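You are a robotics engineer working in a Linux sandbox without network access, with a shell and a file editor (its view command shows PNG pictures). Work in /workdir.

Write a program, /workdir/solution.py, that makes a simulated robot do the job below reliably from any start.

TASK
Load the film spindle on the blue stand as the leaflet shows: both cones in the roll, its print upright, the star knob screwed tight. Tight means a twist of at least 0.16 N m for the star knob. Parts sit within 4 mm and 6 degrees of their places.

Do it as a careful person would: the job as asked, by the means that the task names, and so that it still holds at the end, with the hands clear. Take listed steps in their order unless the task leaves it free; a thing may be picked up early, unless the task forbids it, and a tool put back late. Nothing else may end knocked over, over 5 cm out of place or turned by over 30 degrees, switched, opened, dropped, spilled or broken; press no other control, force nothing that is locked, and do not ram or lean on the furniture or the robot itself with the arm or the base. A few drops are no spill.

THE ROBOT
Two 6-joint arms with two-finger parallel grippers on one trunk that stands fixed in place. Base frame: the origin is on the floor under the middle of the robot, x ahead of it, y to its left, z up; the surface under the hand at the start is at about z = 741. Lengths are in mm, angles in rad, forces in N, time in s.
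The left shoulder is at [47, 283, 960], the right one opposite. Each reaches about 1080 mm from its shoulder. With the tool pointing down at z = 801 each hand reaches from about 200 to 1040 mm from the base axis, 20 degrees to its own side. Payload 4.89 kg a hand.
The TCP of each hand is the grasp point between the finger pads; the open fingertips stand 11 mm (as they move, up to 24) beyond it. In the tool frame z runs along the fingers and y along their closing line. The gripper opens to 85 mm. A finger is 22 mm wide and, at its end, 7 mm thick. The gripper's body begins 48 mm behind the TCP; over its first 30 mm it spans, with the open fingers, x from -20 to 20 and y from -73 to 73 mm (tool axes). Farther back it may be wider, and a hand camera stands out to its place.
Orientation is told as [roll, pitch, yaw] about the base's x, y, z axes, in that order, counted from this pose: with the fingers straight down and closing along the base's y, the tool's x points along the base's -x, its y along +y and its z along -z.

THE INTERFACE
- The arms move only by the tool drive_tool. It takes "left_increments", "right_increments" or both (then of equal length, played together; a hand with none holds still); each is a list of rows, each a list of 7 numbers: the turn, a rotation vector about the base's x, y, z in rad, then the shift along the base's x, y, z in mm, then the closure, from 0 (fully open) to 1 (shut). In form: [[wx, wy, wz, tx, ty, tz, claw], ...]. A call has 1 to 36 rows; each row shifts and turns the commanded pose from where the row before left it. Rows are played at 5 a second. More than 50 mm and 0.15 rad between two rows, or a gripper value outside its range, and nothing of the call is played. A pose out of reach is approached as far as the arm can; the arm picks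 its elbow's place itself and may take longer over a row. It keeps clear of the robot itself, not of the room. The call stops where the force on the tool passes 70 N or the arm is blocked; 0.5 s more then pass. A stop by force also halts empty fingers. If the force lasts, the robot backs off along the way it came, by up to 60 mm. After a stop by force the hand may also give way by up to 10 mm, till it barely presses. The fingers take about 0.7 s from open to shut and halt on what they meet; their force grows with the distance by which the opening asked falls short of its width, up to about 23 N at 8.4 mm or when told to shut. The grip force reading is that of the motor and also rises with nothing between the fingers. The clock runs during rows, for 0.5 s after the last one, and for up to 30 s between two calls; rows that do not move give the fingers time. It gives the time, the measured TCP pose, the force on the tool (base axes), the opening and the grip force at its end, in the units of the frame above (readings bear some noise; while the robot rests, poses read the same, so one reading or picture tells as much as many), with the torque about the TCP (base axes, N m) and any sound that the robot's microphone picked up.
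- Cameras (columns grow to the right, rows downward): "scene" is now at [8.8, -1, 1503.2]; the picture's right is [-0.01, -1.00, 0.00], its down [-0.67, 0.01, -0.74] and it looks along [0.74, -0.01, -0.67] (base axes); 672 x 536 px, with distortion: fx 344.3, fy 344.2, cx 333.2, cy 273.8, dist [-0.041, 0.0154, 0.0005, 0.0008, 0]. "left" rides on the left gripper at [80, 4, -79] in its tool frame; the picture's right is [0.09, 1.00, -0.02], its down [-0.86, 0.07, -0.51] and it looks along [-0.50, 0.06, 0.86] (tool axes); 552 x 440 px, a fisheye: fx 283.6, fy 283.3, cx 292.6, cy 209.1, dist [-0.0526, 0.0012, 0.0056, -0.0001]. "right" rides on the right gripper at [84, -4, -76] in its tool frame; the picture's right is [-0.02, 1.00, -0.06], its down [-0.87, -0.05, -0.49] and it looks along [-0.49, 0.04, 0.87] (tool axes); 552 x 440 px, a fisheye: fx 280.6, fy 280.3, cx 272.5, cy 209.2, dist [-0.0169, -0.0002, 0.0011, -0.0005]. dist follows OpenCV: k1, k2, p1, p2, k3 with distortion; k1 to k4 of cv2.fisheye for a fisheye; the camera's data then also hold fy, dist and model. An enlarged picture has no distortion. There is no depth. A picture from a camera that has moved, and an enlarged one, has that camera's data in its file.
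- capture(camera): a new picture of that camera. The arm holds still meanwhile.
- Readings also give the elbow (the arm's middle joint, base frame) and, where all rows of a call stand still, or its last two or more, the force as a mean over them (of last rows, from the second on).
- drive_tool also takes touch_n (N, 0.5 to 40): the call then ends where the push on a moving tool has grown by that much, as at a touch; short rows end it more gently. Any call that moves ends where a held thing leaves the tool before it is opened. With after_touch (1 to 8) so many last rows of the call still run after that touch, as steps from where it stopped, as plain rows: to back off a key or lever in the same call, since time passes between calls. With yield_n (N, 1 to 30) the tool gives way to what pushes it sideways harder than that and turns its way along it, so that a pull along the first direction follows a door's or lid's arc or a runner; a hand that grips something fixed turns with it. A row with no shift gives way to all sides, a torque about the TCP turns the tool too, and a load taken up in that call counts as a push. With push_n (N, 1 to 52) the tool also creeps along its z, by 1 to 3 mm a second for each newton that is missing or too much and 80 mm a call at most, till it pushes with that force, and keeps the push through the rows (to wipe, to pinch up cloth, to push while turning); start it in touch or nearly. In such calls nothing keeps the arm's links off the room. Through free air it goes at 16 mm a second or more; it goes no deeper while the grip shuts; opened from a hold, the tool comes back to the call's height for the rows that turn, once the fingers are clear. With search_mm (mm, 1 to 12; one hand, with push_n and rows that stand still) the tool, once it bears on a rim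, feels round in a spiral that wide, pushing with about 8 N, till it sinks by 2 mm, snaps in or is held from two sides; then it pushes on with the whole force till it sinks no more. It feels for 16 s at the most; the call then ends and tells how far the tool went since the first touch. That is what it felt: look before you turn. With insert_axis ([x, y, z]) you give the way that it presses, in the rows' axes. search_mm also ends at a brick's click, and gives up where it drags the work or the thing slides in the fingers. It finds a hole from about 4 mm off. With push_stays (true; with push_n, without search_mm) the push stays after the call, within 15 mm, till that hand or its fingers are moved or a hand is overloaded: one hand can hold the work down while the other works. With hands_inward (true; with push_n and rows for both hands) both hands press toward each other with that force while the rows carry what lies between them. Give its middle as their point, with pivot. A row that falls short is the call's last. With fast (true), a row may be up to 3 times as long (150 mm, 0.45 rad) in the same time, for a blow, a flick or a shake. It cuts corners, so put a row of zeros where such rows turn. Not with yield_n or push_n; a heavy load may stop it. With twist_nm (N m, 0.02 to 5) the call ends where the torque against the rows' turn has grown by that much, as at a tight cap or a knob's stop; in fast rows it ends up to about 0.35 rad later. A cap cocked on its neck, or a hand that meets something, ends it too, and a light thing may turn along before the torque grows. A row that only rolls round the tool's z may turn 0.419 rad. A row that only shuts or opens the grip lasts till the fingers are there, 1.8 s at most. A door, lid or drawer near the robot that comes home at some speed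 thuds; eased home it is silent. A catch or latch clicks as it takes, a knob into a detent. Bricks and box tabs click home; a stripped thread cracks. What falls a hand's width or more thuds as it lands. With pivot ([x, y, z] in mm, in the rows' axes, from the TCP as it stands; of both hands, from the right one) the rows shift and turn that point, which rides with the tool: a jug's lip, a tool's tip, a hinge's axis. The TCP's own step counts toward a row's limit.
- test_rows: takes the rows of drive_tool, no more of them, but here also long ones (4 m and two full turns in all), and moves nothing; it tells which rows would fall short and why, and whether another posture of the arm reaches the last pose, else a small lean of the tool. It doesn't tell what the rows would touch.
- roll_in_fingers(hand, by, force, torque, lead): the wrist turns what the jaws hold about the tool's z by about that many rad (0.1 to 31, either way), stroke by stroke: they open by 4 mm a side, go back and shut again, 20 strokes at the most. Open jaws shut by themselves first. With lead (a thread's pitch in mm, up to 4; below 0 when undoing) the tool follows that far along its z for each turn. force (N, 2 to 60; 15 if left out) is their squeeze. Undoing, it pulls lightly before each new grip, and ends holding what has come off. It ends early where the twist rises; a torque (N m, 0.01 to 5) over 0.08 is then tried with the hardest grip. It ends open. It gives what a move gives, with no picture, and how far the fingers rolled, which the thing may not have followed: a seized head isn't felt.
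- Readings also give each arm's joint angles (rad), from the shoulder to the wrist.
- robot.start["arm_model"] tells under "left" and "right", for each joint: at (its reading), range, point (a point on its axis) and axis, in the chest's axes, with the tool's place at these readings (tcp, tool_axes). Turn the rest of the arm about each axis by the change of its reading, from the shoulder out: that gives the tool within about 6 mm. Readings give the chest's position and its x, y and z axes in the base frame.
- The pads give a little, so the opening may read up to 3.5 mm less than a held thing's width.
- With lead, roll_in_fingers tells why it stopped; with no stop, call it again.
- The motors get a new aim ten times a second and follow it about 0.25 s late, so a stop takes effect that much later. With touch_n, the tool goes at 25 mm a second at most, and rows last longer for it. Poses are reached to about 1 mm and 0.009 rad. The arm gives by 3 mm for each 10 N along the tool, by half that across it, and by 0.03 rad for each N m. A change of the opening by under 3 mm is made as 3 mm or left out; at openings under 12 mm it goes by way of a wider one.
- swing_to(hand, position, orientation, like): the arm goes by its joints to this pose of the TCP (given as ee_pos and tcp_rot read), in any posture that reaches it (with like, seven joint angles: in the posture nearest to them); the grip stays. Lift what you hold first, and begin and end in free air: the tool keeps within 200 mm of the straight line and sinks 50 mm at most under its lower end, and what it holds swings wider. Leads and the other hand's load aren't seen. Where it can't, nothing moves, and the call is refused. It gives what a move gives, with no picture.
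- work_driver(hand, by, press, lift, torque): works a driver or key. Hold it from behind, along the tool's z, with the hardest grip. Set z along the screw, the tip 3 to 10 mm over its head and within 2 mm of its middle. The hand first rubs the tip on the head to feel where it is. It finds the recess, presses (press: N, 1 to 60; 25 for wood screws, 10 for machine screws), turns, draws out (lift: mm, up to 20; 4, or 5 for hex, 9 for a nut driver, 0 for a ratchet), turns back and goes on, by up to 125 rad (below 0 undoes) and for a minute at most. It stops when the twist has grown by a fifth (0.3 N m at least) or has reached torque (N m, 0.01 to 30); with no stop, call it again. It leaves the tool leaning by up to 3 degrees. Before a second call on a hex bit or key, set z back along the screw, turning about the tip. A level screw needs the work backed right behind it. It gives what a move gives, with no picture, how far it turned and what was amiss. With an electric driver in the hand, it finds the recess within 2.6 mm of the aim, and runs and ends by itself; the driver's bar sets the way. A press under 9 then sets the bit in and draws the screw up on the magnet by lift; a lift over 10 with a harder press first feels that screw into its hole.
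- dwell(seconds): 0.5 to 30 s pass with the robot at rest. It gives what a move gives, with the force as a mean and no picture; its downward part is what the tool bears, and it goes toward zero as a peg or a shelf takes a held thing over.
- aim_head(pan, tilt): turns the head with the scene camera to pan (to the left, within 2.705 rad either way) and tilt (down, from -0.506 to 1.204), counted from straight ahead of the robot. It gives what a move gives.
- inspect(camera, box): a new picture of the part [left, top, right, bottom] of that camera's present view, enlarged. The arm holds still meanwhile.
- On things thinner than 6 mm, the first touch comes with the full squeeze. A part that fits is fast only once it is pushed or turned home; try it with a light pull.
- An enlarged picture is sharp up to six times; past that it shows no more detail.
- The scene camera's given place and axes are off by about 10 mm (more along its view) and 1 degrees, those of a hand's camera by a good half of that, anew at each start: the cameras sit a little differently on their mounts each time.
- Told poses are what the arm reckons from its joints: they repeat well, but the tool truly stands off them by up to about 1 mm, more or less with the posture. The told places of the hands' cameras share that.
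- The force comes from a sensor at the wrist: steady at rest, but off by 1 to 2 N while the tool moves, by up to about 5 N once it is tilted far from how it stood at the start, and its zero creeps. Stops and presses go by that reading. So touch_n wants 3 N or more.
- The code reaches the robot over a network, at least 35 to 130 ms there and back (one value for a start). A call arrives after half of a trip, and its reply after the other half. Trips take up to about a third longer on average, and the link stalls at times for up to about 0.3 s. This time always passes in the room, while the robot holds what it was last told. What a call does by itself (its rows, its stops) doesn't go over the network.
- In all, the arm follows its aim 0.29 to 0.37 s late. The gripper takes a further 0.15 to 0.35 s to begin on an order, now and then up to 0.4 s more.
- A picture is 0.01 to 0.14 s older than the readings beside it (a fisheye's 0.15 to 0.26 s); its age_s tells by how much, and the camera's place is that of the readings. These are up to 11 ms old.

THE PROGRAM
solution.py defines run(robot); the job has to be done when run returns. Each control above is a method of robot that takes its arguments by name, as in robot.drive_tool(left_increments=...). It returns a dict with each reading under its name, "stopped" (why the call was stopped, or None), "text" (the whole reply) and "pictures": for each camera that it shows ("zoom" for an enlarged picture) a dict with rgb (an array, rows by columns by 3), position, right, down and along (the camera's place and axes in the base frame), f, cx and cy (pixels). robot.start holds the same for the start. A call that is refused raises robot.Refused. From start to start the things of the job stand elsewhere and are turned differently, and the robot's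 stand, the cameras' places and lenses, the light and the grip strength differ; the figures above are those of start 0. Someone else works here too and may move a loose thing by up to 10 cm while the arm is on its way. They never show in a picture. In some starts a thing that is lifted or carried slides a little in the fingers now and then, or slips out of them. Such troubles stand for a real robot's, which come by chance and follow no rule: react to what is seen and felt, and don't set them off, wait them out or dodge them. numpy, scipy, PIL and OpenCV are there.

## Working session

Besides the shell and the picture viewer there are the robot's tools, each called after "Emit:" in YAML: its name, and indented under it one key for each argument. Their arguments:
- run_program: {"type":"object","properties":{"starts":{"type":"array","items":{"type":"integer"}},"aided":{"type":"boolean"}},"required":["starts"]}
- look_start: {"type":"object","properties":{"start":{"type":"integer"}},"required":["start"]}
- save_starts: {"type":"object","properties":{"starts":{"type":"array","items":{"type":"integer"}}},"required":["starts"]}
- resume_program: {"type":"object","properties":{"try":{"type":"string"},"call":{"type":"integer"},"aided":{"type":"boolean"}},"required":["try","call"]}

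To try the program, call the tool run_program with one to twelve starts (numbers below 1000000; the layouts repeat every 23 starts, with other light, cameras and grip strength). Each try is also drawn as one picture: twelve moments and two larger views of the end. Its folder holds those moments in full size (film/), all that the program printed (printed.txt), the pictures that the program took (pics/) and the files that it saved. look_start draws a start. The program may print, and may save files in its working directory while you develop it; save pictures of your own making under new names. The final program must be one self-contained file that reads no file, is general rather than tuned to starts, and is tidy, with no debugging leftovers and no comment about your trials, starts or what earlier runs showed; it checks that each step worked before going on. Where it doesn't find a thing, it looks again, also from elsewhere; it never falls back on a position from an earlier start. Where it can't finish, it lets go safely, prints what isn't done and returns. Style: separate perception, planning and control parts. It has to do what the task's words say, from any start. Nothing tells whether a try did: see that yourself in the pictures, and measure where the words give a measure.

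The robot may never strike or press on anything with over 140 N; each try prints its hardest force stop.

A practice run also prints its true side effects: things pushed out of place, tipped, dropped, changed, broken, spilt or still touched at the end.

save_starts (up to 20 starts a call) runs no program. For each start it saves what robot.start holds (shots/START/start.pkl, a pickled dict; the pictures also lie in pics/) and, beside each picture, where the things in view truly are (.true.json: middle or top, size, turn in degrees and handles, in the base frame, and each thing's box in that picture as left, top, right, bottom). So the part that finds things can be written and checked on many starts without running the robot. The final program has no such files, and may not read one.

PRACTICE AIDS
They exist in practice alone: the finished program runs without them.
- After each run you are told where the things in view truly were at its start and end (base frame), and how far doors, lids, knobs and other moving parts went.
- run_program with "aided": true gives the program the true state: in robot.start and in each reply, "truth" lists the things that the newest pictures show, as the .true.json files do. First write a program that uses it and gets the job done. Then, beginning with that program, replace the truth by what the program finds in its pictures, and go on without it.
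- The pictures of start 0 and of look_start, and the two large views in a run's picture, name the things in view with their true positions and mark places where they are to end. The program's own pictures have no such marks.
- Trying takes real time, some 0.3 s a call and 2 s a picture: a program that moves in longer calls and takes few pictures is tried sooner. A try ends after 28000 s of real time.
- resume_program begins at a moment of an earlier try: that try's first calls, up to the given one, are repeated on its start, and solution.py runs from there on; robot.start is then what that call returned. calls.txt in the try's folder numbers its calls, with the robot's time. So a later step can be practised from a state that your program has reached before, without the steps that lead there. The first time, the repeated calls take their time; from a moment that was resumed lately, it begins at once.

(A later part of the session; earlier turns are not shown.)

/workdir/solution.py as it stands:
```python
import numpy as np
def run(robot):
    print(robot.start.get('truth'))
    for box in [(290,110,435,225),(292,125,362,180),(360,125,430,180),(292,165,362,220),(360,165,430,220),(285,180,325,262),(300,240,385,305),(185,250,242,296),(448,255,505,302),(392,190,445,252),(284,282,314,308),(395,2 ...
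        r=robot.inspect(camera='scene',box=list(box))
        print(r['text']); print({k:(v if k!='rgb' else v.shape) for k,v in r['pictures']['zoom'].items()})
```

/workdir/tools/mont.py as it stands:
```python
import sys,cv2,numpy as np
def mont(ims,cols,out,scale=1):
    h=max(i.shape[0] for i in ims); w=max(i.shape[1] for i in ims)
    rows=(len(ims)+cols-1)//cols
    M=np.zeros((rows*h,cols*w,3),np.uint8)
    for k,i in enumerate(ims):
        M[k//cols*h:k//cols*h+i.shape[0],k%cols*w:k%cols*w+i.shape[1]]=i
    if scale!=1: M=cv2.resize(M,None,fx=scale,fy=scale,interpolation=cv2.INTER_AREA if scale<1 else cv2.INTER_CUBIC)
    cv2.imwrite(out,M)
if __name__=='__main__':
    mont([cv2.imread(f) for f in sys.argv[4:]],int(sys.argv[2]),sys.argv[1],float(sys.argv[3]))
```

Emit:
run_program:
  starts: [6]
  aided: true

```text
start 6: the program ran to its end; ended at 1 s after 13 calls; force stops 0; side effects: none; picture: runs/003_start6/film.png
truly, at the start (base frame, mm): spindle middle [856.0, 94.0, 852.0], turned -78.0 degrees; brass pulley middle [654.0, 104.0, 747.0], turned 145.0 degrees; side plate middle [729.0, 358.0, 760.0], turned -20.0 degrees; printed film roll middle [904.0, -254.0, 803.0], turned -143.0 degrees; side plate middle [694.0, -397.0, 760.0], turned -84.0 degrees; red brake disc middle [701.0, -210.0, 745.0], turned -157.0 degrees; star knob middle [619.0, -198.0, 751.0], turned 174.0 degrees
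truly, at the end (base frame, mm): spindle middle [856.0, 94.0, 852.0], turned -78.0 degrees; brass pulley middle [654.0, 104.0, 747.0], turned 145.0 degrees; side plate middle [729.0, 358.0, 760.0], turned -20.0 degrees; printed film roll middle [904.0, -254.0, 803.0], turned -143.0 degrees; side plate middle [694.0, -397.0, 760.0], turned -84.0 degrees; red brake disc middle [701.0, -210.0, 745.0], turned -157.0 degrees; star knob middle [619.0, -198.0, 751.0], turned 174.0 degrees
'cx': -169.9, 'cy': 1041.2, 'age_s': 0.04, 'rgb': (538, 672, 3)}
6.53 times; it has an f, cx and cy of its own
{'position': array([   6.4,    2. , 1499. ]), 'right': array([ 0.0223, -0.9998,  0.    ]), 'down': array([-0.7023, -0.0157, -0.7117]), 'along': array([ 0.7116,  0.0159, -0.7024]), 'f': 2335.8, 'cx': 579.4, 'cy': 611.8, 'age_s': 0.04, 'rgb': (538, 672, 3)}
7.90 times; it has an f, cx and cy of its own
{'position': array([   6.4,    2. , 1499. ]), 'right': array([ 0.0223, -0.9998,  0.    ]), 'down': array([-0.7023, -0.0157, -0.7117]), 'along': array([ 0.7116,  0.0159, -0.7025]), 'f': 2824.3, 'cx': 333.3, 'cy': 275.7, 'age_s': 0.039, 'rgb': (538, 672, 3)}
11.61 times; it has an f, cx and cy of its own
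{'position': array([   6.4,    2. , 1499. ]), 'right': array([ 0.0223, -0.9998,  0.    ]), 'down': array([-0.7023, -0.0157, -0.7117]), 'along': array([ 0.7116,  0.0159, -0.7025]), 'f': 4149.1, 'cx': 1836.8, 'cy': 272.6, 'age_s': 0.026, 'rgb': (538, 672, 3)}
11.32 times; it has an f, cx and cy of its own
{'position': array([   6.4,    2. , 1499. ]), 'right': array([ 0.0223, -0.9998,  0.    ]), 'down': array([-0.7023, -0.0157, -0.7117]), 'along': array([ 0.7116,  0.0159, -0.7025]), 'f': 4046.2, 'cx': -1199.2, 'cy': 209.6, 'age_s': 0.025, 'rgb': (538, 672, 3)}
8.60 times; it has an f, cx and cy of its own
{'position': array([   6.4,    2. , 1499. ]), 'right': array([ 0.0223, -0.9998,  0.    ]), 'down': array([-0.7023, -0.0157, -0.7117]), 'along': array([ 0.7116,  0.0159, -0.7025]), 'f': 3075.5, 'cx': -324.2, 'cy': 721.5, 'age_s': 0.045, 'rgb': (538, 672, 3)}
15.20 times; it has an f, cx and cy of its own
{'position': array([   6.4,    2. , 1499. ]), 'right': array([ 0.0223, -0.9998,  0.    ]), 'down': array([-0.7023, -0.0157, -0.7117]), 'along': array([ 0.7116,  0.0159, -0.7025]), 'f': 5433.4, 'cx': 993.2, 'cy': -59.6, 'age_s': 0.035, 'rgb': (538, 672, 3)}
15.20 times; it has an f, cx and cy of its own
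{'position': array([   6.4,    2. , 1499. ]), 'right': array([ 0.0223, -0.9998,  0.    ]), 'down': array([-0.7023, -0.0157, -0.7117]), 'along': array([ 0.7116,  0.0159, -0.7024]), 'f': 5433.4, 'cx': -697.7, 'cy': 144.5, 'age_s': 0.034, 'rgb': (538, 672, 3)}
15.20 times; it has an f, cx and cy of its own
{'position': array([   6.4,    2. , 1499. ]), 'right': array([ 0.0223, -0.9998,  0.    ]), 'down': array([-0.7023, -0.0157, -0.7117]), 'along': array([ 0.7116,  0.0159, -0.7025]), 'f': 5433.4, 'cx': -698.3, 'cy': -159.5, 'age_s': 0.044, 'rgb': (538, 672, 3)}
```

```bash
cd /workdir; ls -R runs/003_start6; cat runs/003_start6/calls.txt; cd runs/003_start6/pics; python3 /workdir/tools/mont.py /workdir/my/m1.png 2 1 $(ls *zoom*.png | sed -n 2,5p);  python3 /workdir/tools/mont.py /workdir/my/m2.png 3 0.8 $(ls *zoom*.png | sed -n '1p;6,13p')
```

```text
runs/003_start6:
calls.txt
film
film.png
pics
printed.txt
solution.py

runs/003_start6/film:
00_0s.png
01_0s.png
02_0s.png
03_0s.png
04_0s.png
05_0s.png
06_1s.png
07_1s.png
08_1s.png
09_1s.png
10_1s.png
11_1s.png

runs/003_start6/pics:
000_left.json
000_left.png
000_right.json
000_right.png
000_scene.json
000_scene.png
001_zoom.json
001_zoom.png
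002_zoom.json
002_zoom.png
003_zoom.json
003_zoom.png
004_zoom.json
004_zoom.png
005_zoom.json
005_zoom.png
006_zoom.json
006_zoom.png
007_zoom.json
007_zoom.png
008_zoom.json
008_zoom.png
009_zoom.json
009_zoom.png
010_zoom.json
010_zoom.png
011_zoom.json
011_zoom.png
012_zoom.json
012_zoom.png
013_zoom.json
013_zoom.png
1 0.1 s inspect
2 0.2 s inspect
3 0.3 s inspect
4 0.4 s inspect
5 0.5 s inspect
6 0.6 s inspect
7 0.7 s inspect
8 0.8 s inspect
9 0.9 s inspect
10 1.1 s inspect
11 1.2 s inspect
12 1.3 s inspect
13 1.4 s inspect
```

View /workdir/my/m1.png

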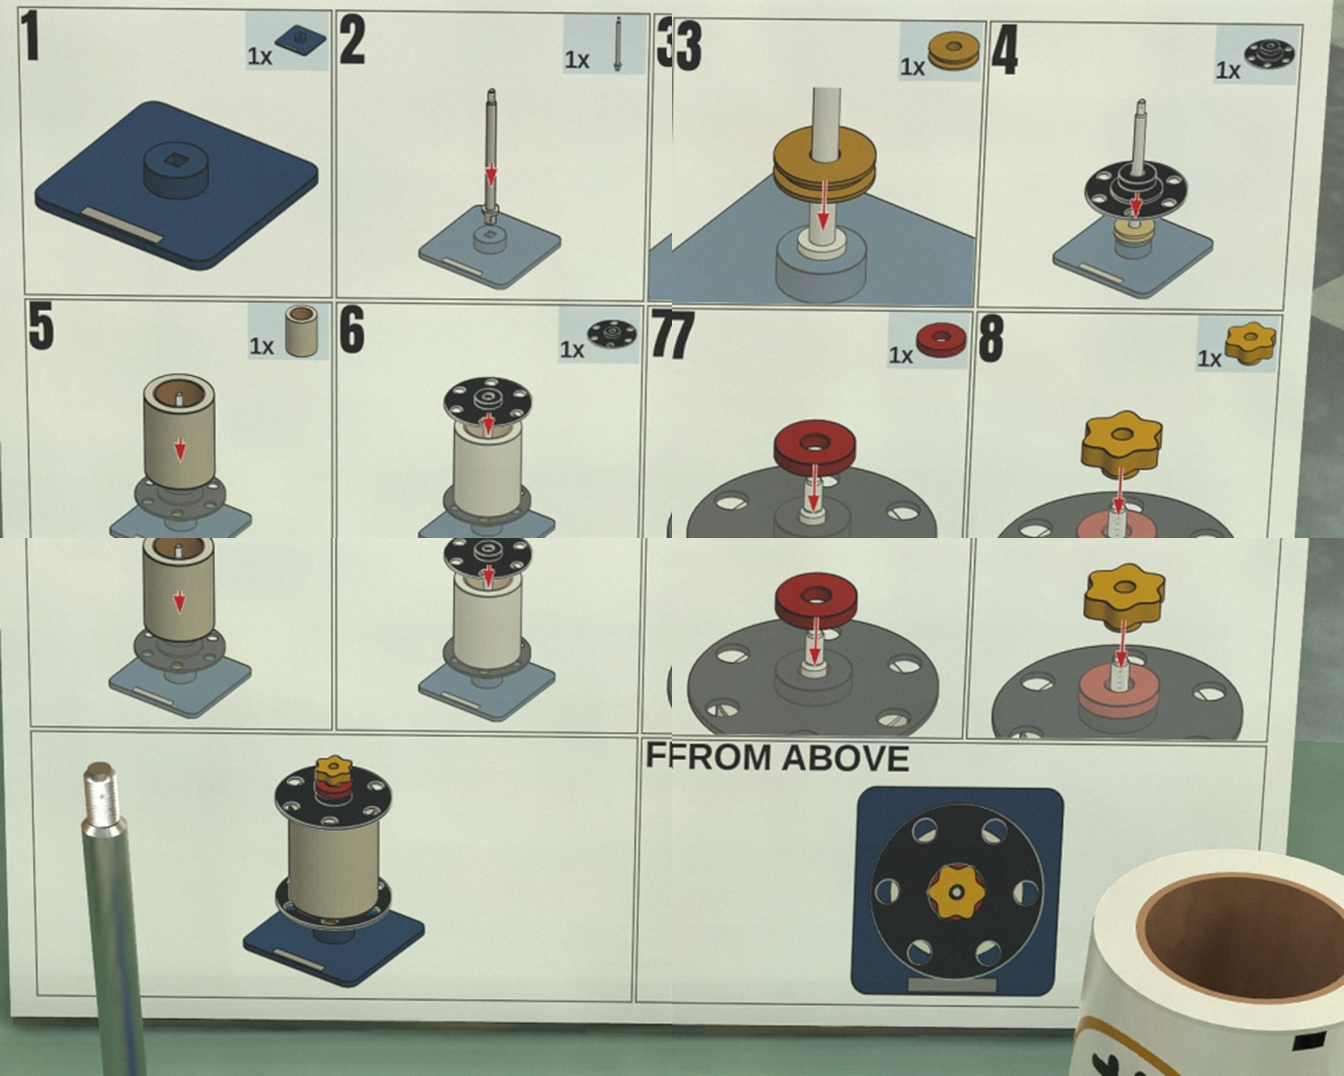

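View /workdir/my/m2.png

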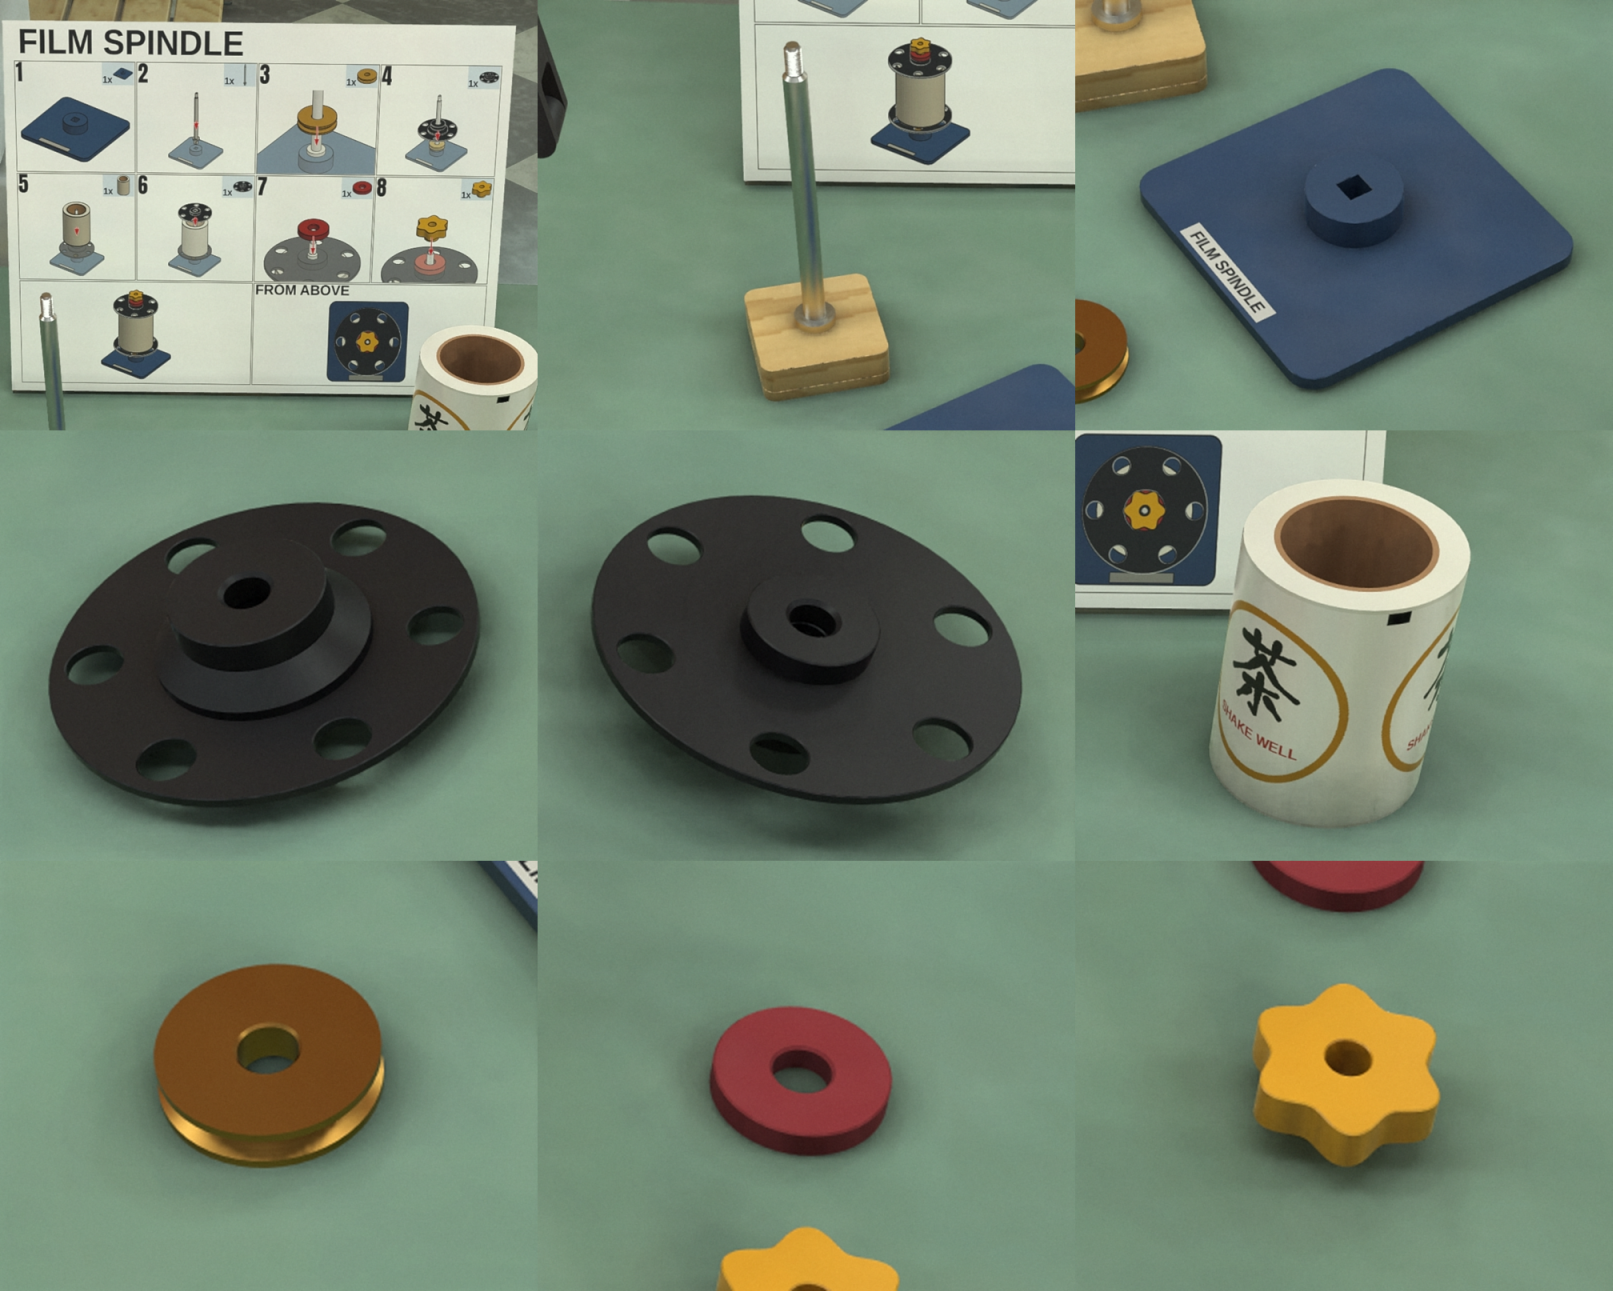

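Emit:
save_starts:
  starts: [29,52,75,98,30,53,35,58,38,61,34,57,33,56,32,55,36,59,40,63]

```text
shots/29: start.pkl, pics/000_scene.true.json, pics/000_right.true.json, pics/000_left.true.json
shots/52: start.pkl, pics/000_scene.true.json, pics/000_right.true.json, pics/000_left.true.json
shots/75: start.pkl, pics/000_scene.true.json, pics/000_right.true.json, pics/000_left.true.json
shots/98: start.pkl, pics/000_scene.true.json, pics/000_right.true.json, pics/000_left.true.json
shots/30: start.pkl, pics/000_scene.true.json, pics/000_right.true.json, pics/000_left.true.json
shots/53: start.pkl, pics/000_scene.true.json, pics/000_right.true.json, pics/000_left.true.json
shots/35: start.pkl, pics/000_scene.true.json, pics/000_right.true.json, pics/000_left.true.json
shots/58: start.pkl, pics/000_scene.true.json, pics/000_right.true.json, pics/000_left.true.json
shots/38: start.pkl, pics/000_scene.true.json, pics/000_right.true.json, pics/000_left.true.json
shots/61: start.pkl, pics/000_scene.true.json, pics/000_right.true.json, pics/000_left.true.json
shots/34: start.pkl, pics/000_scene.true.json, pics/000_right.true.json, pics/000_left.true.json
shots/57: start.pkl, pics/000_scene.true.json, pics/000_right.true.json, pics/000_left.true.json
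shots/33: start.pkl, pics/000_scene.true.json, pics/000_right.true.json, pics/000_left.true.json
shots/56: start.pkl, pics/000_scene.true.json, pics/000_right.true.json, pics/000_left.true.json
shots/32: start.pkl, pics/000_scene.true.json, pics/000_right.true.json, pics/000_left.true.json
shots/55: start.pkl, pics/000_scene.true.json, pics/000_right.true.json, pics/000_left.true.json
shots/36: start.pkl, pics/000_scene.true.json, pics/000_right.true.json, pics/000_left.true.json
shots/59: start.pkl, pics/000_scene.true.json, pics/000_right.true.json, pics/000_left.true.json
shots/40: start.pkl, pics/000_scene.true.json, pics/000_right.true.json, pics/000_left.true.json
shots/63: start.pkl, pics/000_scene.true.json, pics/000_right.true.json, pics/000_left.true.json
```

```bash
cd /workdir; python3 - <<'E'
import json,os
ss=sorted([int(s) for s in os.listdir('shots')],key=lambda s:(s%23,s))
for s in ss:
    T={}
    for c in ('scene','left','right'):
        f=f'shots/{s}/pics/000_{c}.true.json'
        if os.path.exists(f):
            for t in json.load(open(f))['things']: T[t['name'],tuple(t['centre'])]=t
    if T: print(s%23,s,' | '.join(f"{t['name'].split()[-1][:5]} {t['centre'][0]:.0f},{t['centre'][1]:.0f} y{t['yaw']:.0f} t{t['tilt']}" for t in T.values()), [t['size'][2] for t in T.values()][0], [t['foot_top_z'][0] for t in T.values()][1])
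E
```

```text
6 6 spind 856,94 y-78 t0 | pulle 654,104 y145 t0 | plate 729,358 y-20 t0 | roll 904,-254 y-143 t0 | plate 694,-397 y-84 t180 | disc 701,-210 y-157 t0 | knob 619,-198 y174 t0 207.0 741.0
6 29 spind 856,94 y-78 t0 | pulle 654,104 y145 t0 | plate 729,358 y-20 t0 | roll 904,-254 y-143 t0 | plate 694,-397 y-84 t180 | disc 701,-210 y-157 t0 | knob 619,-198 y174 t0 | stand 735,-22 y-147 t0 207.0 741.0
6 52 spind 856,94 y-78 t0 | pulle 654,104 y145 t0 | plate 729,358 y-20 t0 | roll 904,-254 y-143 t0 | plate 694,-397 y-84 t180 | disc 701,-210 y-157 t0 | knob 619,-198 y174 t0 | holde 856,94 y-76 t0 | stand 735,-22 y-147 t0 207.0 741.0
6 75 spind 856,94 y-78 t0 | pulle 654,104 y145 t0 | plate 729,358 y-20 t0 | roll 904,-254 y-143 t0 | plate 694,-397 y-84 t180 | disc 701,-210 y-157 t0 | knob 619,-198 y174 t0 | holde 856,94 y-76 t0 | stand 735,-22 y-147 t0 207.0 741.0
6 98 spind 856,94 y-78 t0 | pulle 654,104 y145 t0 | plate 729,358 y-20 t0 | roll 904,-254 y-143 t0 | plate 694,-397 y-84 t180 | disc 701,-210 y-157 t0 | knob 619,-198 y174 t0 | stand 735,-22 y-147 t0 | holde 856,94 y-76 t0 207.0 741.0
7 7 spind 937,53 y81 t0 | pulle 767,-208 y171 t0 | plate 727,181 y51 t0 | roll 911,-263 y-28 t0 | plate 720,-406 y-82 t180 | disc 894,194 y-102 t0 | knob 633,-221 y-111 t0 207.0 739.0
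7 30 spind 937,52 y81 t0 | pulle 767,-208 y171 t0 | plate 727,181 y51 t0 | roll 911,-264 y-28 t0 | plate 720,-406 y-82 t180 | disc 894,194 y-102 t0 | knob 633,-221 y-111 t0 207.0 739.0
7 53 spind 937,53 y81 t0 | pulle 767,-208 y171 t0 | plate 727,181 y51 t0 | roll 911,-263 y-28 t0 | plate 720,-406 y-82 t180 | disc 894,194 y-102 t0 | knob 633,-221 y-111 t0 | stand 803,-69 y-97 t0 207.0 739.0
9 9 spind 750,172 y-177 t0 | pulle 764,-208 y-125 t0 | plate 804,334 y50 t0 | roll 934,-254 y117 t0 | plate 729,-328 y-96 t180 | disc 848,107 y55 t0 | knob 693,-201 y12 t0 | stand 823,-57 y-49 t0 | holde 750,172 y-90 t0 206.0 739.0
9 32 spind 750,172 y-177 t0 | pulle 764,-208 y-125 t0 | plate 804,334 y50 t0 | roll 934,-254 y117 t0 | plate 729,-328 y-96 t180 | disc 848,107 y55 t0 | knob 693,-201 y12 t0 | holde 750,172 y-90 t0 | stand 823,-57 y-49 t0 206.0 739.0
9 55 spind 750,172 y-177 t0 | pulle 764,-208 y-125 t0 | plate 804,334 y50 t0 | roll 934,-254 y117 t0 | plate 729,-328 y-96 t180 | disc 848,107 y55 t0 | knob 693,-201 y12 t0 | holde 750,172 y-90 t0 | stand 823,-57 y-49 t0 206.0 739.0
10 10 spind 914,293 y64 t0 | pulle 726,308 y140 t0 | plate 739,487 y-132 t0 | roll 921,2 y134 t0 | plate 882,-195 y-80 t180 | disc 604,135 y-72 t0 | knob 719,-38 y147 t0 203.0 732.0
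10 33 spind 914,293 y64 t0 | pulle 726,308 y140 t0 | plate 739,487 y-132 t0 | roll 921,2 y134 t0 | plate 882,-195 y-80 t180 | disc 604,135 y-72 t0 | knob 719,-38 y147 t0 | holde 914,293 y-116 t0 | stand 809,126 y-129 t0 203.0 732.0
10 56 spind 914,293 y64 t0 | pulle 726,308 y140 t0 | plate 739,487 y-132 t0 | roll 921,2 y134 t0 | plate 882,-195 y-80 t180 | disc 604,135 y-72 t0 | knob 719,-38 y147 t0 203.0 732.0
11 11 spind 751,301 y70 t0 | pulle 653,302 y-50 t0 | plate 695,490 y-41 t0 | roll 964,-132 y85 t0 | plate 755,-263 y-126 t180 | disc 630,-125 y-125 t0 | knob 722,-57 y140 t0 | holde 751,301 y-107 t0 | stand 807,113 y-84 t0 213.0 746.0
11 34 spind 751,301 y70 t0 | pulle 653,302 y-50 t0 | plate 695,490 y-41 t0 | roll 964,-132 y85 t0 | plate 755,-263 y-126 t180 | disc 630,-125 y-125 t0 | knob 722,-57 y140 t0 | holde 751,301 y-107 t0 213.0 746.0
11 57 spind 751,301 y70 t0 | pulle 653,302 y-50 t0 | plate 695,490 y-41 t0 | roll 964,-132 y85 t0 | plate 755,-263 y-126 t180 | disc 630,-125 y-125 t0 | knob 722,-57 y140 t0 | holde 751,301 y-107 t0 | stand 807,113 y-84 t0 213.0 746.0
12 12 spind 879,249 y26 t0 | pulle 768,216 y152 t0 | plate 705,401 y116 t0 | roll 901,-135 y-146 t0 | plate 711,-140 y-96 t180 | disc 989,-9 y55 t0 | knob 589,25 y-96 t0 | holde 878,249 y-65 t0 | stand 834,36 y-49 t0 208.0 749.0
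12 35 spind 879,249 y26 t0 | pulle 768,216 y152 t0 | plate 705,401 y116 t0 | roll 901,-135 y-146 t0 | plate 711,-140 y-96 t180 | disc 989,-9 y55 t0 | knob 589,25 y-96 t0 208.0 749.0
12 58 spind 879,249 y26 t0 | pulle 769,216 y152 t0 | plate 705,401 y116 t0 | roll 901,-135 y-146 t0 | plate 711,-140 y-96 t180 | disc 989,-9 y55 t0 | knob 589,25 y-96 t0 208.0 749.0
13 13 spind 934,165 y-101 t0 | pulle 761,233 y-120 t0 | plate 675,352 y-165 t0 | roll 922,-125 y146 t0 | plate 694,-323 y-96 t180 | disc 800,-124 y178 t0 | knob 695,-126 y-96 t0 | stand 707,67 y-120 t0 205.0 739.0
13 36 spind 934,165 y-101 t0 | pulle 761,233 y-120 t0 | plate 675,352 y-165 t0 | roll 922,-125 y146 t0 | plate 694,-323 y-96 t180 | disc 800,-124 y178 t0 | knob 695,-126 y-96 t0 | stand 707,67 y-120 t0 | holde 934,165 y-97 t0 205.0 739.0
13 59 spind 934,165 y-101 t0 | pulle 761,233 y-120 t0 | plate 675,352 y-165 t0 | roll 922,-125 y146 t0 | plate 694,-323 y-96 t180 | disc 800,-124 y178 t0 | knob 695,-126 y-96 t0 | stand 707,67 y-120 t0 | holde 934,165 y-97 t0 205.0 739.0
15 15 spind 878,215 y-101 t0 | pulle 987,12 y-5 t0 | plate 840,413 y-118 t0 | roll 905,-227 y160 t0 | plate 717,-331 y-61 t180 | disc 600,165 y-76 t0 | knob 597,-163 y-26 t0 | stand 739,-10 y-67 t0 201.0 733.0
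15 38 spind 878,215 y-101 t0 | pulle 987,11 y-6 t0 | plate 840,413 y-118 t0 | roll 905,-228 y160 t0 | plate 717,-331 y-61 t180 | disc 600,165 y-77 t0 | knob 597,-164 y-26 t0 | holde 878,215 y-100 t0 | stand 739,-11 y-67 t0 201.0 733.0
15 61 spind 878,215 y-101 t0 | pulle 987,11 y-6 t0 | plate 840,413 y-118 t0 | roll 905,-228 y160 t0 | plate 717,-331 y-61 t180 | disc 600,165 y-77 t0 | knob 597,-164 y-26 t0 | stand 739,-11 y-67 t0 201.0 733.0
17 17 spind 923,127 y82 t0 | pulle 685,115 y-128 t0 | plate 645,289 y-119 t0 | roll 876,-329 y-51 t0 | plate 687,-318 y-120 t180 | disc 577,-8 y-97 t0 | knob 909,-132 y103 t0 209.0 733.0
17 40 spind 923,127 y82 t0 | pulle 685,115 y-128 t0 | plate 645,289 y-119 t0 | roll 876,-329 y-51 t0 | plate 687,-318 y-120 t180 | disc 577,-9 y-97 t0 | knob 909,-132 y103 t0 | stand 780,-20 y-107 t0 209.0 733.0
17 63 spind 923,127 y82 t0 | pulle 685,115 y-128 t0 | plate 645,289 y-119 t0 | roll 876,-329 y-51 t0 | plate 687,-318 y-120 t180 | disc 577,-9 y-97 t0 | knob 909,-132 y103 t0 | holde 923,127 y-98 t0 | stand 780,-20 y-107 t0 209.0 733.0
```

```bash
cd /workdir; mkdir -p exp; cat > exp/base.py <<'E'
import numpy as np, cv2, pickle, time
from scipy.spatial.transform import Rotation as Rot
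DOWN=np.diag([-1.,1.,-1.])
def rotv(v): return Rot.from_rotvec(v).as_matrix()
def attitude(az,lean=0.,spin=0.):
    """fingers lean toward azimuth az; spin about tool z"""
    return rotv([0,0,az])@rotv([0,-lean,0])@DOWN@rotv([0,0,spin])
class Bot:
    def __init__(s,robot):
        s.r=robot; s.last=robot.start; s.claw={'left':0.,'right':0.}; s.log=[]
        s.cmd={h:s.pose(h) for h in ('left','right')}
    def pose(s,h):
        return np.array(s.last[h+'_ee_pos']), Rot.from_euler('xyz',s.last[h+'_tcp_rot']).as_matrix()@DOWN
    def show(s,h,tag=''):
        l=s.last
        print(f"[{l['time']:.1f}] {tag} {h} p={l[h+'_ee_pos']} r={l[h+'_tcp_rot']} F={l[h+'_ft_force']} T={l[h+'_ft_torque']} w={l[h+'_grip_width']} g={l[h+'_gripper_force']} stop={l['stopped']}", {k:v for k,v in l.items() if k not in ('text','pictures','truth','stopped','time') and not k.startswith(('left_','right_','chest','head'))})
    def move(s,h,p=None,R=None,claw=None,step=40,hold=0,tag='',from_meas=True,**kw):
        p0,R0=s.pose(h) if from_meas else s.cmd[h]
        p=p0 if p is None else np.array(p,float); R=R0 if R is None else R
        if claw is not None: s.claw[h]=claw
        w=Rot.from_matrix(R@R0.T).as_rotvec(); d=p-p0
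        n=max(1,int(np.ceil(max(np.linalg.norm(d)/step,np.linalg.norm(w)/0.14))))
        rows=[[*(w/n),*(d/n),s.claw[h]]]*n+[[0,0,0,0,0,0,s.claw[h]]]*hold
        for i in range(0,len(rows),36):
            s.last=s.r.drive_tool(**{h+'_increments':[[float(x) for x in r] for r in rows[i:i+36]]},**kw)
            if s.last['stopped']: break
        s.cmd[h]=(p,R)
        s.show(h,f'{tag} ->{np.round(p,1)}')
        return s.last
    def grip(s,h,claw):
        s.claw[h]=claw
        s.last=s.r.drive_tool(**{h+'_increments':[[0,0,0,0,0,0,claw]]*3}); s.show(h,f'grip {claw}')
    def pic(s,cam,box=None,tag=''):
        r=s.r.capture(camera=cam) if box is None else s.r.inspect(camera=cam,box=[int(b) for b in box])
        P=list(r['pictures'].values())[0]
        s.log.append(dict(cam=cam,box=box,tag=tag,pic=P,state={k:v for k,v in s.last.items() if k!='pictures'},truth=r.get('truth')))
        return P
    def save(s):
        pickle.dump(s.log,open('log.pkl','wb'))
def project(P,X):
    X=np.atleast_2d(X)-P['position']; x=X@P['right']; y=X@P['down']; z=X@P['along']
    m=P.get('model'); fy=P.get('fy',P['f'])
    if m=='fisheye':
        r=np.hypot(x,y)+1e-12; t=np.arctan2(r,z); k=P['dist']
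        td=t*(1+k[0]*t**2+k[1]*t**4+k[2]*t**6+k[3]*t**8); a=x/r*td; b=y/r*td
    else:
        a=x/z; b=y/z
        if m=='radial':
            k1,k2,p1,p2,k3=P['dist']; r2=a*a+b*b; g=1+k1*r2+k2*r2**2+k3*r2**3
            a,b=a*g+2*p1*a*b+p2*(r2+2*a*a), b*g+p1*(r2+2*b*b)+2*p2*a*b
    return np.stack([P['f']*a+P['cx'],fy*b+P['cy']],1)
def camnow(b,cam):
    P=dict(b.r.start['pictures'][cam])
    if cam!='scene':
        st=b.r.start
        p0=np.array(st[cam+'_ee_pos']); R0=Rot.from_euler('xyz',st[cam+'_tcp_rot']).as_matrix()@DOWN
        p,R=b.pose(cam); Q=R@R0.T
        P['position']=p+Q@(P['position']-p0)
        for k in ('right','down','along'): P[k]=Q@P[k]
    return P
def zoom(b,cam,X,rad,tag=''):
    P=camnow(b,cam); X=np.array(X,float)
    uv=project(P,X+rad*np.vstack([np.eye(3),-np.eye(3)])); lo=uv.min(0); hi=uv.max(0)
    H,W=P['rgb'].shape[:2]
    return b.pic(cam,[max(0,lo[0]),max(0,lo[1]),min(W,hi[0]),min(H,hi[1])],tag)
E
cat > exp/e1.py <<'E'
def run(robot):
    b=Bot(robot)
    try:
        r=b.move('left',[560,150,950],attitude(0)); print(r['text']); print(r.keys(), r['pictures'].keys())
        b.move('right',[560,-150,950],attitude(np.pi/2,1.05))
        for c in (0,0.2,0.4,0.6,0.8,1.0):
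            b.grip('left',c)
            b.pic('left',tag=f'claw{c}')
            zoom(b,'scene',[560,150,990],100,f'claw{c}')
        zoom(b,'right',[530,150,1020],130,'side')
        b.move('left',None,attitude(np.pi/2))
        for c in (1.0,0.8,0.6,0.4,0.2,0):
            b.grip('left',c)
            zoom(b,'right',[560,150,990],85,f'front{c}')
        print(robot.test_rows(left_increments=[[0,0,0,600,-100,0,0]]))
        print(robot.test_rows(left_increments=[[0,0,0,100,-100,0,0]]))
        print(robot.test_rows(left_increments=[[0,0,3,0,0,0,0]]))
    finally: b.save()
E
cat exp/base.py exp/e1.py > solution.py
```

```text
(no output)
```

Emit:
run_program:
  starts: [52]
  aided: true

```text
start 52: the program ran to its end; ended at 30 s after 37 calls; force stops 0; side effects: none; picture: runs/005_start52/film.png
truly, at the start (base frame, mm): spindle middle [856.0, 94.0, 852.0], turned -78.0 degrees; brass pulley middle [654.0, 104.0, 747.0], turned 145.0 degrees; side plate middle [729.0, 358.0, 760.0], turned -20.0 degrees; printed film roll middle [904.0, -254.0, 803.0], turned -143.0 degrees; side plate middle [694.0, -397.0, 760.0], turned -84.0 degrees; red brake disc middle [701.0, -210.0, 745.0], turned -157.0 degrees; star knob middle [619.0, -198.0, 751.0], turned 174.0 degrees; spindle holder middle [856.0, 94.0, 753.0], turned -76.0 degrees; loading stand middle [735.0, -22.0, 754.0], turned -147.0 degrees
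truly, at the end (base frame, mm): spindle middle [856.0, 94.0, 852.0], turned -78.0 degrees; brass pulley middle [654.0, 104.0, 747.0], turned 145.0 degrees; side plate middle [729.0, 358.0, 760.0], turned -20.0 degrees; printed film roll middle [904.0, -254.0, 803.0], turned -143.0 degrees; side plate middle [694.0, -397.0, 760.0], turned -84.0 degrees; red brake disc middle [701.0, -210.0, 745.0], turned -157.0 degrees; star knob middle [619.0, -198.0, 751.0], turned 174.0 degrees; loading stand middle [735.0, -22.0, 754.0], turned -147.0 degrees; spindle holder middle [856.0, 94.0, 753.0], turned -76.0 degrees
100.0, 100.0, 124.0], 'yaw': -143.0, 'tilt': 0, 'foot_top_z': [741.0, 865.0]}, {'name': 'side plate', 'centre': [694.0, -397.0, 760.0], 'size': [129.0, 129.0, 37.0], 'yaw': -84.0, 'tilt': 180, 'foot_top_z': [741.0, 778.0]}, {'name': 'red brake disc', 'centre': [701.0, -210.0, 745.0], 'size': [42.0, 42.0, 8.0], 'yaw': -157.0, 'tilt': 0, 'foot_top_z': [741.0, 749.0]}, {'name': 'star knob', 'centre': [619.0, -198.0, 751.0], 'size': [41.0, 41.0, 21.0], 'yaw': 174.0, 'tilt': 0, 'foot_top_z': [741.0, 762.0]}, {'name': 'loading stand', 'centre': [735.0, -22.0, 754.0], 'size': [152.0, 152.0, 27.0], 'yaw': -147.0, 'tilt': 0, 'foot_top_z': [741.0, 768.0]}, {'name': 'spindle holder', 'centre': [856.0, 94.0, 753.0], 'size': [76.0, 76.0, 25.0], 'yaw': -76.0, 'tilt': 0, 'foot_top_z': [741.0, 766.0]}], 'pictures': {}}
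{'stopped': None, 'text': 'left hand would fall short: row 1 (row 1: joint 6 at its end (1 is at the shoulder); short by 2.0 mm and 1.763 rad; another posture of the arm reaches the last pose)', 'left hand would fall short': 'row 1 (row 1: joint 6 at its end (1 is at the shoulder); short by 2.0 mm and 1.763 rad; another posture of the arm reaches the last pose)', 'truth': [{'name': 'spindle', 'centre': [856.0, 94.0, 852.0], 'size': [25.0, 25.0, 207.0], 'yaw': -78.0, 'tilt': 0, 'foot_top_z': [749.0, 955.0]}, {'name': 'brass pulley', 'centre': [654.0, 104.0, 747.0], 'size': [51.0, 51.0, 11.0], 'yaw': 145.0, 'tilt': 0, 'foot_top_z': [741.0, 752.0]}, {'name': 'side plate', 'centre': [729.0, 358.0, 760.0], 'size': [129.0, 129.0, 37.0], 'yaw': -20.0, 'tilt': 0, 'foot_top_z': [741.0, 778.0]}, {'name': 'printed film roll', 'centre': [904.0, -254.0, 803.0], 'size': [100.0, 100.0, 124.0], 'yaw': -143.0, 'tilt': 0, 'foot_top_z': [741.0, 865.0]}, {'name': 'side plate', 'centre': [694.0, -397.0, 760.0], 'size': [129.0, 129.0, 37.0], 'yaw': -84.0, 'tilt': 180, 'foot_top_z': [741.0, 778.0]}, {'name': 'red brake disc', 'centre': [701.0, -210.0, 745.0], 'size': [42.0, 42.0, 8.0], 'yaw': -157.0, 'tilt': 0, 'foot_top_z': [741.0, 749.0]}, {'name': 'star knob', 'centre': [619.0, -198.0, 751.0], 'size': [41.0, 41.0, 21.0], 'yaw': 174.0, 'tilt': 0, 'foot_top_z': [741.0, 762.0]}, {'name': 'loading stand', 'centre': [735.0, -22.0, 754.0], 'size': [152.0, 152.0, 27.0], 'yaw': -147.0, 'tilt': 0, 'foot_top_z': [741.0, 768.0]}, {'name': 'spindle holder', 'centre': [856.0, 94.0, 753.0], 'size': [76.0, 76.0, 25.0], 'yaw': -76.0, 'tilt': 0, 'foot_top_z': [741.0, 766.0]}], 'pictures': {}}
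```

```bash
cd /workdir; d=$(ls -d runs/* | tail -1); ls $d $d/pics; cat $d/printed.txt
```

```text
runs/005_start52:
calls.txt
film
film.png
log.pkl
pics
printed.txt
solution.py

runs/005_start52/pics:
000_left.json
000_left.png
000_right.json
000_right.png
000_scene.json
000_scene.png
005_left.json
005_left.png
006_zoom.json
006_zoom.png
008_left.json
008_left.png
009_zoom.json
009_zoom.png
011_left.json
011_left.png
012_zoom.json
012_zoom.png
015_left.json
015_left.png
016_zoom.json
016_zoom.png
018_left.json
018_left.png
019_zoom.json
019_zoom.png
021_left.json
021_left.png
022_zoom.json
022_zoom.png
023_zoom.json
023_zoom.png
027_zoom.json
027_zoom.png
029_zoom.json
029_zoom.png
031_zoom.json
031_zoom.png
034_zoom.json
034_zoom.png
036_zoom.json
036_zoom.png
038_zoom.json
038_zoom.png
[1.5]  ->[560. 150. 950.] left p=[559.0, 150.2, 949.3] r=[0.002, 0.0, 0.0] F=[-0.2, -0.1, 0.2] T=[0.03, -0.03, -0.01] w=85.2 g=0.1 stop=None {"left joints allow a turn about the tool's z of": [3.316, -2.793]}
time: 1.5
left_ee_pos: [559.0, 150.2, 949.3]
left_tcp_rot: [0.002, 0.0, 0.0]
left_ft_force: [-0.2, -0.1, 0.2]
left_ft_torque: [0.03, -0.03, -0.01]
left_grip_width: 85.2
left_gripper_force: 0.1
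left_joint angles: [0.258, 0.246, 0.0, 1.803, 2.049, 1.573, 0.258]
left_elbow: [159.1, 387.2, 1372.2]
right_ee_pos: [604.2, -312.0, 1035.4]
right_tcp_rot: [0.0, 0.0, -0.002]
right_ft_force: [0.0, 0.0, 0.4]
right_ft_torque: [0.0, 0.0, 0.01]
right_grip_width: 85.2
right_gripper_force: 0.0
right_joint angles: [-0.047, 0.141, 0.0, 1.695, 1.838, 1.571, -0.047]
right_elbow: [120.0, -416.0, 1381.1]
left joints allow a turn about the tool's z of: [3.316, -2.793]
chest position: [-0.0, -0.2, 960.0]
chest axes: [[1.0, 0.0, 0.0], [0.0, 1.0, 0.0], [0.0, 0.0, 1.0]]
head pan, tilt: [0.079, 0.634]
dict_keys(['stopped', 'text', 'time', 'left_ee_pos', 'left_tcp_rot', 'left_ft_force', 'left_ft_torque', 'left_grip_width', 'left_gripper_force', 'left_joint angles', 'left_elbow', 'right_ee_pos', 'right_tcp_rot', 'right_ft_force', 'right_ft_torque', 'right_grip_width', 'right_gripper_force', 'right_joint angles', 'right_elbow', "left joints allow a turn about the tool's z of", 'chest position', 'chest axes', 'head pan, tilt', 'truth', 'pictures']) dict_keys([])
[5.0]  ->[ 560. -150.  950.] right p=[560.0, -148.5, 950.3] r=[-0.007, -1.053, 1.578] F=[0.7, -2.0, 0.8] T=[0.13, 0.01, 0.13] w=85.2 g=0.1 stop=None {"right joints allow a turn about the tool's z of": [4.887, -1.047]}
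[6.3] grip 0 left p=[559.7, 150.0, 949.6] r=[0.0, 0.0, 0.0] F=[0.0, -0.3, -0.6] T=[0.06, -0.01, -0.01] w=85.2 g=0.0 stop=None {"left joints allow a turn about the tool's z of": [3.316, -2.793]}
[8.2] grip 0.2 left p=[559.7, 150.0, 949.6] r=[0.0, 0.0, 0.0] F=[0.0, -0.2, 0.1] T=[0.04, 0.0, -0.01] w=68.4 g=0.1 stop=None {"left joints allow a turn about the tool's z of": [3.316, -2.793]}
[10.1] grip 0.4 left p=[559.7, 150.0, 949.6] r=[0.0, 0.0, 0.0] F=[-0.1, -0.2, 0.1] T=[0.04, -0.02, -0.02] w=51.2 g=0.2 stop=None {"left joints allow a turn about the tool's z of": [3.316, -2.793]}
[11.9] grip 0.6 left p=[559.7, 150.0, 949.6] r=[0.0, 0.0, 0.0] F=[-0.2, -0.5, 0.2] T=[0.1, -0.03, -0.01] w=34.4 g=0.0 stop=None {"left joints allow a turn about the tool's z of": [3.316, -2.793]}
[13.8] grip 0.8 left p=[559.7, 150.0, 949.6] r=[0.0, 0.0, 0.0] F=[-0.1, -0.4, -0.1] T=[0.07, -0.02, -0.01] w=17.2 g=0.1 stop=None {"left joints allow a turn about the tool's z of": [3.316, -2.793]}
[15.7] grip 1.0 left p=[559.7, 150.0, 949.6] r=[0.0, 0.0, 0.0] F=[-0.1, -0.2, -0.2] T=[0.05, -0.02, -0.01] w=0.0 g=25.0 stop=None {"left joints allow a turn about the tool's z of": [3.316, -2.793]}
[19.0]  ->[559.7 150.  949.6] left p=[559.7, 149.9, 949.6] r=[0.002, 0.0, 1.569] F=[-0.2, -0.4, 0.1] T=[0.07, -0.03, -0.01] w=0.0 g=24.4 stop=None {"left joints allow a turn about the tool's z of": [4.887, -1.222]}
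[20.4] grip 1.0 left p=[559.7, 149.9, 949.6] r=[0.002, 0.0, 1.567] F=[0.0, -0.5, 0.1] T=[0.09, -0.02, -0.01] w=0.0 g=24.5 stop=None {"left joints allow a turn about the tool's z of": [4.887, -1.222]}
[22.1] grip 0.8 left p=[559.7, 149.9, 949.6] r=[0.002, 0.0, 1.567] F=[0.2, -0.4, 0.1] T=[0.06, 0.01, 0.0] w=16.8 g=0.1 stop=None {"left joints allow a turn about the tool's z of": [4.887, -1.222]}
[23.9] grip 0.6 left p=[559.7, 149.9, 949.6] r=[0.002, 0.0, 1.567] F=[0.2, -0.6, -0.1] T=[0.09, 0.02, 0.0] w=34.0 g=0.1 stop=None {"left joints allow a turn about the tool's z of": [4.887, -1.222]}
[25.7] grip 0.4 left p=[559.7, 149.9, 949.6] r=[0.002, 0.0, 1.567] F=[0.2, -0.5, 0.3] T=[0.08, 0.02, -0.01] w=50.8 g=0.2 stop=None {"left joints allow a turn about the tool's z of": [4.887, -1.222]}
[27.5] grip 0.2 left p=[559.7, 149.9, 949.6] r=[0.002, 0.0, 1.567] F=[-0.3, -0.4, 0.2] T=[0.07, -0.05, -0.01] w=68.0 g=0.1 stop=None {"left joints allow a turn about the tool's z of": [4.887, -1.222]}
[29.3] grip 0 left p=[559.7, 149.9, 949.6] r=[0.002, 0.0, 1.567] F=[-0.3, -0.1, 0.3] T=[0.03, -0.05, 0.0] w=84.8 g=0.1 stop=None {"left joints allow a turn about the tool's z of": [4.887, -1.222]}
{'stopped': None, 'text': 'left hand would fall short: row 1 (row 1: joint 3 at its end (1 is at the shoulder); short by 270.0 mm and 0.0 rad; no clear posture reaches the last pose from here)', 'left hand would fall short': 'row 1 (row 1: joint 3 at its end (1 is at the shoulder); short by 270.0 mm and 0.0 rad; no clear posture reaches the last pose from here)', 'truth': [{'name': 'spindle', 'centre': [856.0, 94.0, 852.0], 'size': [25.0, 25.0, 207.0], 'yaw': -78.0, 'tilt': 0, 'foot_top_z': [749.0, 955.0]}, {'name': 'brass pulley', 'centre': [654.0, 104.0, 747.0], 'size': [51.0, 51.0, 11.0], 'yaw': 145.0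, 'tilt': 0, 'foot_top_z': [741.0, 752.0]}, {'name': 'side plate', 'centre': [729.0, 358.0, 760.0], 'size': [129.0, 129.0, 37.0], 'yaw': -20.0, 'tilt': 0, 'foot_top_z': [741.0, 778.0]}, {'name': 'printed film roll', 'centre': [904.0, -254.0, 803.0], 'size': [100.0, 100.0, 124.0], 'yaw': -143.0, 'tilt': 0, 'foot_top_z': [741.0, 865.0]}, {'name': 'side plate', 'centre': [694.0, -397.0, 760.0], 'size': [129.0, 129.0, 37.0], 'yaw': -84.0, 'tilt': 180, 'foot_top_z': [741.0, 778.0]}, {'name': 'red brake disc', 'centre': [701.0, -210.0, 745.0], 'size': [42.0, 42.0, 8.0], 'yaw': -157.0, 'tilt': 0, 'foot_top_z': [741.0, 749.0]}, {'name': 'star knob', 'centre': [619.0, -198.0, 751.0], 'size': [41.0, 41.0, 21.0], 'yaw': 174.0, 'tilt': 0, 'foot_top_z': [741.0, 762.0]}, {'name': 'loading stand', 'centre': [735.0, -22.0, 754.0], 'size': [152.0, 152.0, 27.0], 'yaw': -147.0, 'tilt': 0, 'foot_top_z': [741.0, 768.0]}, {'name': 'spindle holder', 'centre': [856.0, 94.0, 753.0], 'size': [76.0, 76.0, 25.0], 'yaw': -76.0, 'tilt': 0, 'foot_top_z': [741.0, 766.0]}], 'pictures': {}}
{'stopped': None, 'text': 'every row is in reach', 'every row is in reach': '', 'truth': [{'name': 'spindle', 'centre': [856.0, 94.0, 852.0], 'size': [25.0, 25.0, 207.0], 'yaw': -78.0, 'tilt': 0, 'foot_top_z': [749.0, 955.0]}, {'name': 'brass pulley', 'centre': [654.0, 104.0, 747.0], 'size': [51.0, 51.0, 11.0], 'yaw': 145.0, 'tilt': 0, 'foot_top_z': [741.0, 752.0]}, {'name': 'side plate', 'centre': [729.0, 358.0, 760.0], 'size': [129.0, 129.0, 37.0], 'yaw': -20.0, 'tilt': 0, 'foot_top_z': [741.0, 778.0]}, {'name': 'printed film roll', 'centre': [904.0, -254.0, 803.0], 'size': [100.0, 100.0, 124.0], 'yaw': -143.0, 'tilt': 0, 'foot_top_z': [741.0, 865.0]}, {'name': 'side plate', 'centre': [694.0, -397.0, 760.0], 'size':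 [129.0, 129.0, 37.0], 'yaw': -84.0, 'tilt': 180, 'foot_top_z': [741.0, 778.0]}, {'name': 'red brake disc', 'centre': [701.0, -210.0, 745.0], 'size': [42.0, 42.0, 8.0], 'yaw': -157.0, 'tilt': 0, 'foot_top_z': [741.0, 749.0]}, {'name': 'star knob', 'centre': [619.0, -198.0, 751.0], 'size': [41.0, 41.0, 21.0], 'yaw': 174.0, 'tilt': 0, 'foot_top_z': [741.0, 762.0]}, {'name': 'loading stand', 'centre': [735.0, -22.0, 754.0], 'size': [152.0, 152.0, 27.0], 'yaw': -147.0, 'tilt': 0, 'foot_top_z': [741.0, 768.0]}, {'name': 'spindle holder', 'centre': [856.0, 94.0, 753.0], 'size': [76.0, 76.0, 25.0], 'yaw': -76.0, 'tilt': 0, 'foot_top_z': [741.0, 766.0]}], 'pictures': {}}
{'stopped': None, 'text': 'left hand would fall short: row 1 (row 1: joint 6 at its end (1 is at the shoulder); short by 2.0 mm and 1.763 rad; another posture of the arm reaches the last pose)', 'left hand would fall short': 'row 1 (row 1: joint 6 at its end (1 is at the shoulder); short by 2.0 mm and 1.763 rad; another posture of the arm reaches the last pose)', 'truth': [{'name': 'spindle', 'centre': [856.0, 94.0, 852.0], 'size': [25.0, 25.0, 207.0], 'yaw': -78.0, 'tilt': 0, 'foot_top_z': [749.0, 955.0]}, {'name': 'brass pulley', 'centre': [654.0, 104.0, 747.0], 'size': [51.0, 51.0, 11.0], 'yaw': 145.0, 'tilt': 0, 'foot_top_z': [741.0, 752.0]}, {'name': 'side plate', 'centre': [729.0, 358.0, 760.0], 'size': [129.0, 129.0, 37.0], 'yaw': -20.0, 'tilt': 0, 'foot_top_z': [741.0, 778.0]}, {'name': 'printed film roll', 'centre': [904.0, -254.0, 803.0], 'size': [100.0, 100.0, 124.0], 'yaw': -143.0, 'tilt': 0, 'foot_top_z': [741.0, 865.0]}, {'name': 'side plate', 'centre': [694.0, -397.0, 760.0], 'size': [129.0, 129.0, 37.0], 'yaw': -84.0, 'tilt': 180, 'foot_top_z': [741.0, 778.0]}, {'name': 'red brake disc', 'centre':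 [701.0, -210.0, 745.0], 'size': [42.0, 42.0, 8.0], 'yaw': -157.0, 'tilt': 0, 'foot_top_z': [741.0, 749.0]}, {'name': 'star knob', 'centre': [619.0, -198.0, 751.0], 'size': [41.0, 41.0, 21.0], 'yaw': 174.0, 'tilt': 0, 'foot_top_z': [741.0, 762.0]}, {'name': 'loading stand', 'centre': [735.0, -22.0, 754.0], 'size': [152.0, 152.0, 27.0], 'yaw': -147.0, 'tilt': 0, 'foot_top_z': [741.0, 768.0]}, {'name': 'spindle holder', 'centre': [856.0, 94.0, 753.0], 'size': [76.0, 76.0, 25.0], 'yaw': -76.0, 'tilt': 0, 'foot_top_z': [741.0, 766.0]}], 'pictures': {}}
```

```bash
cd /workdir; d=$(ls -d runs/* | tail -1); cd $d/pics; python3 /workdir/tools/mont.py /workdir/my/m1.png 3 0.8 023_zoom.png 027_zoom.png 029_zoom.png 034_zoom.png 038_zoom.png 006_zoom.png 005_left.png 011_left.png 021_left.png
```

```text
(no output)
```

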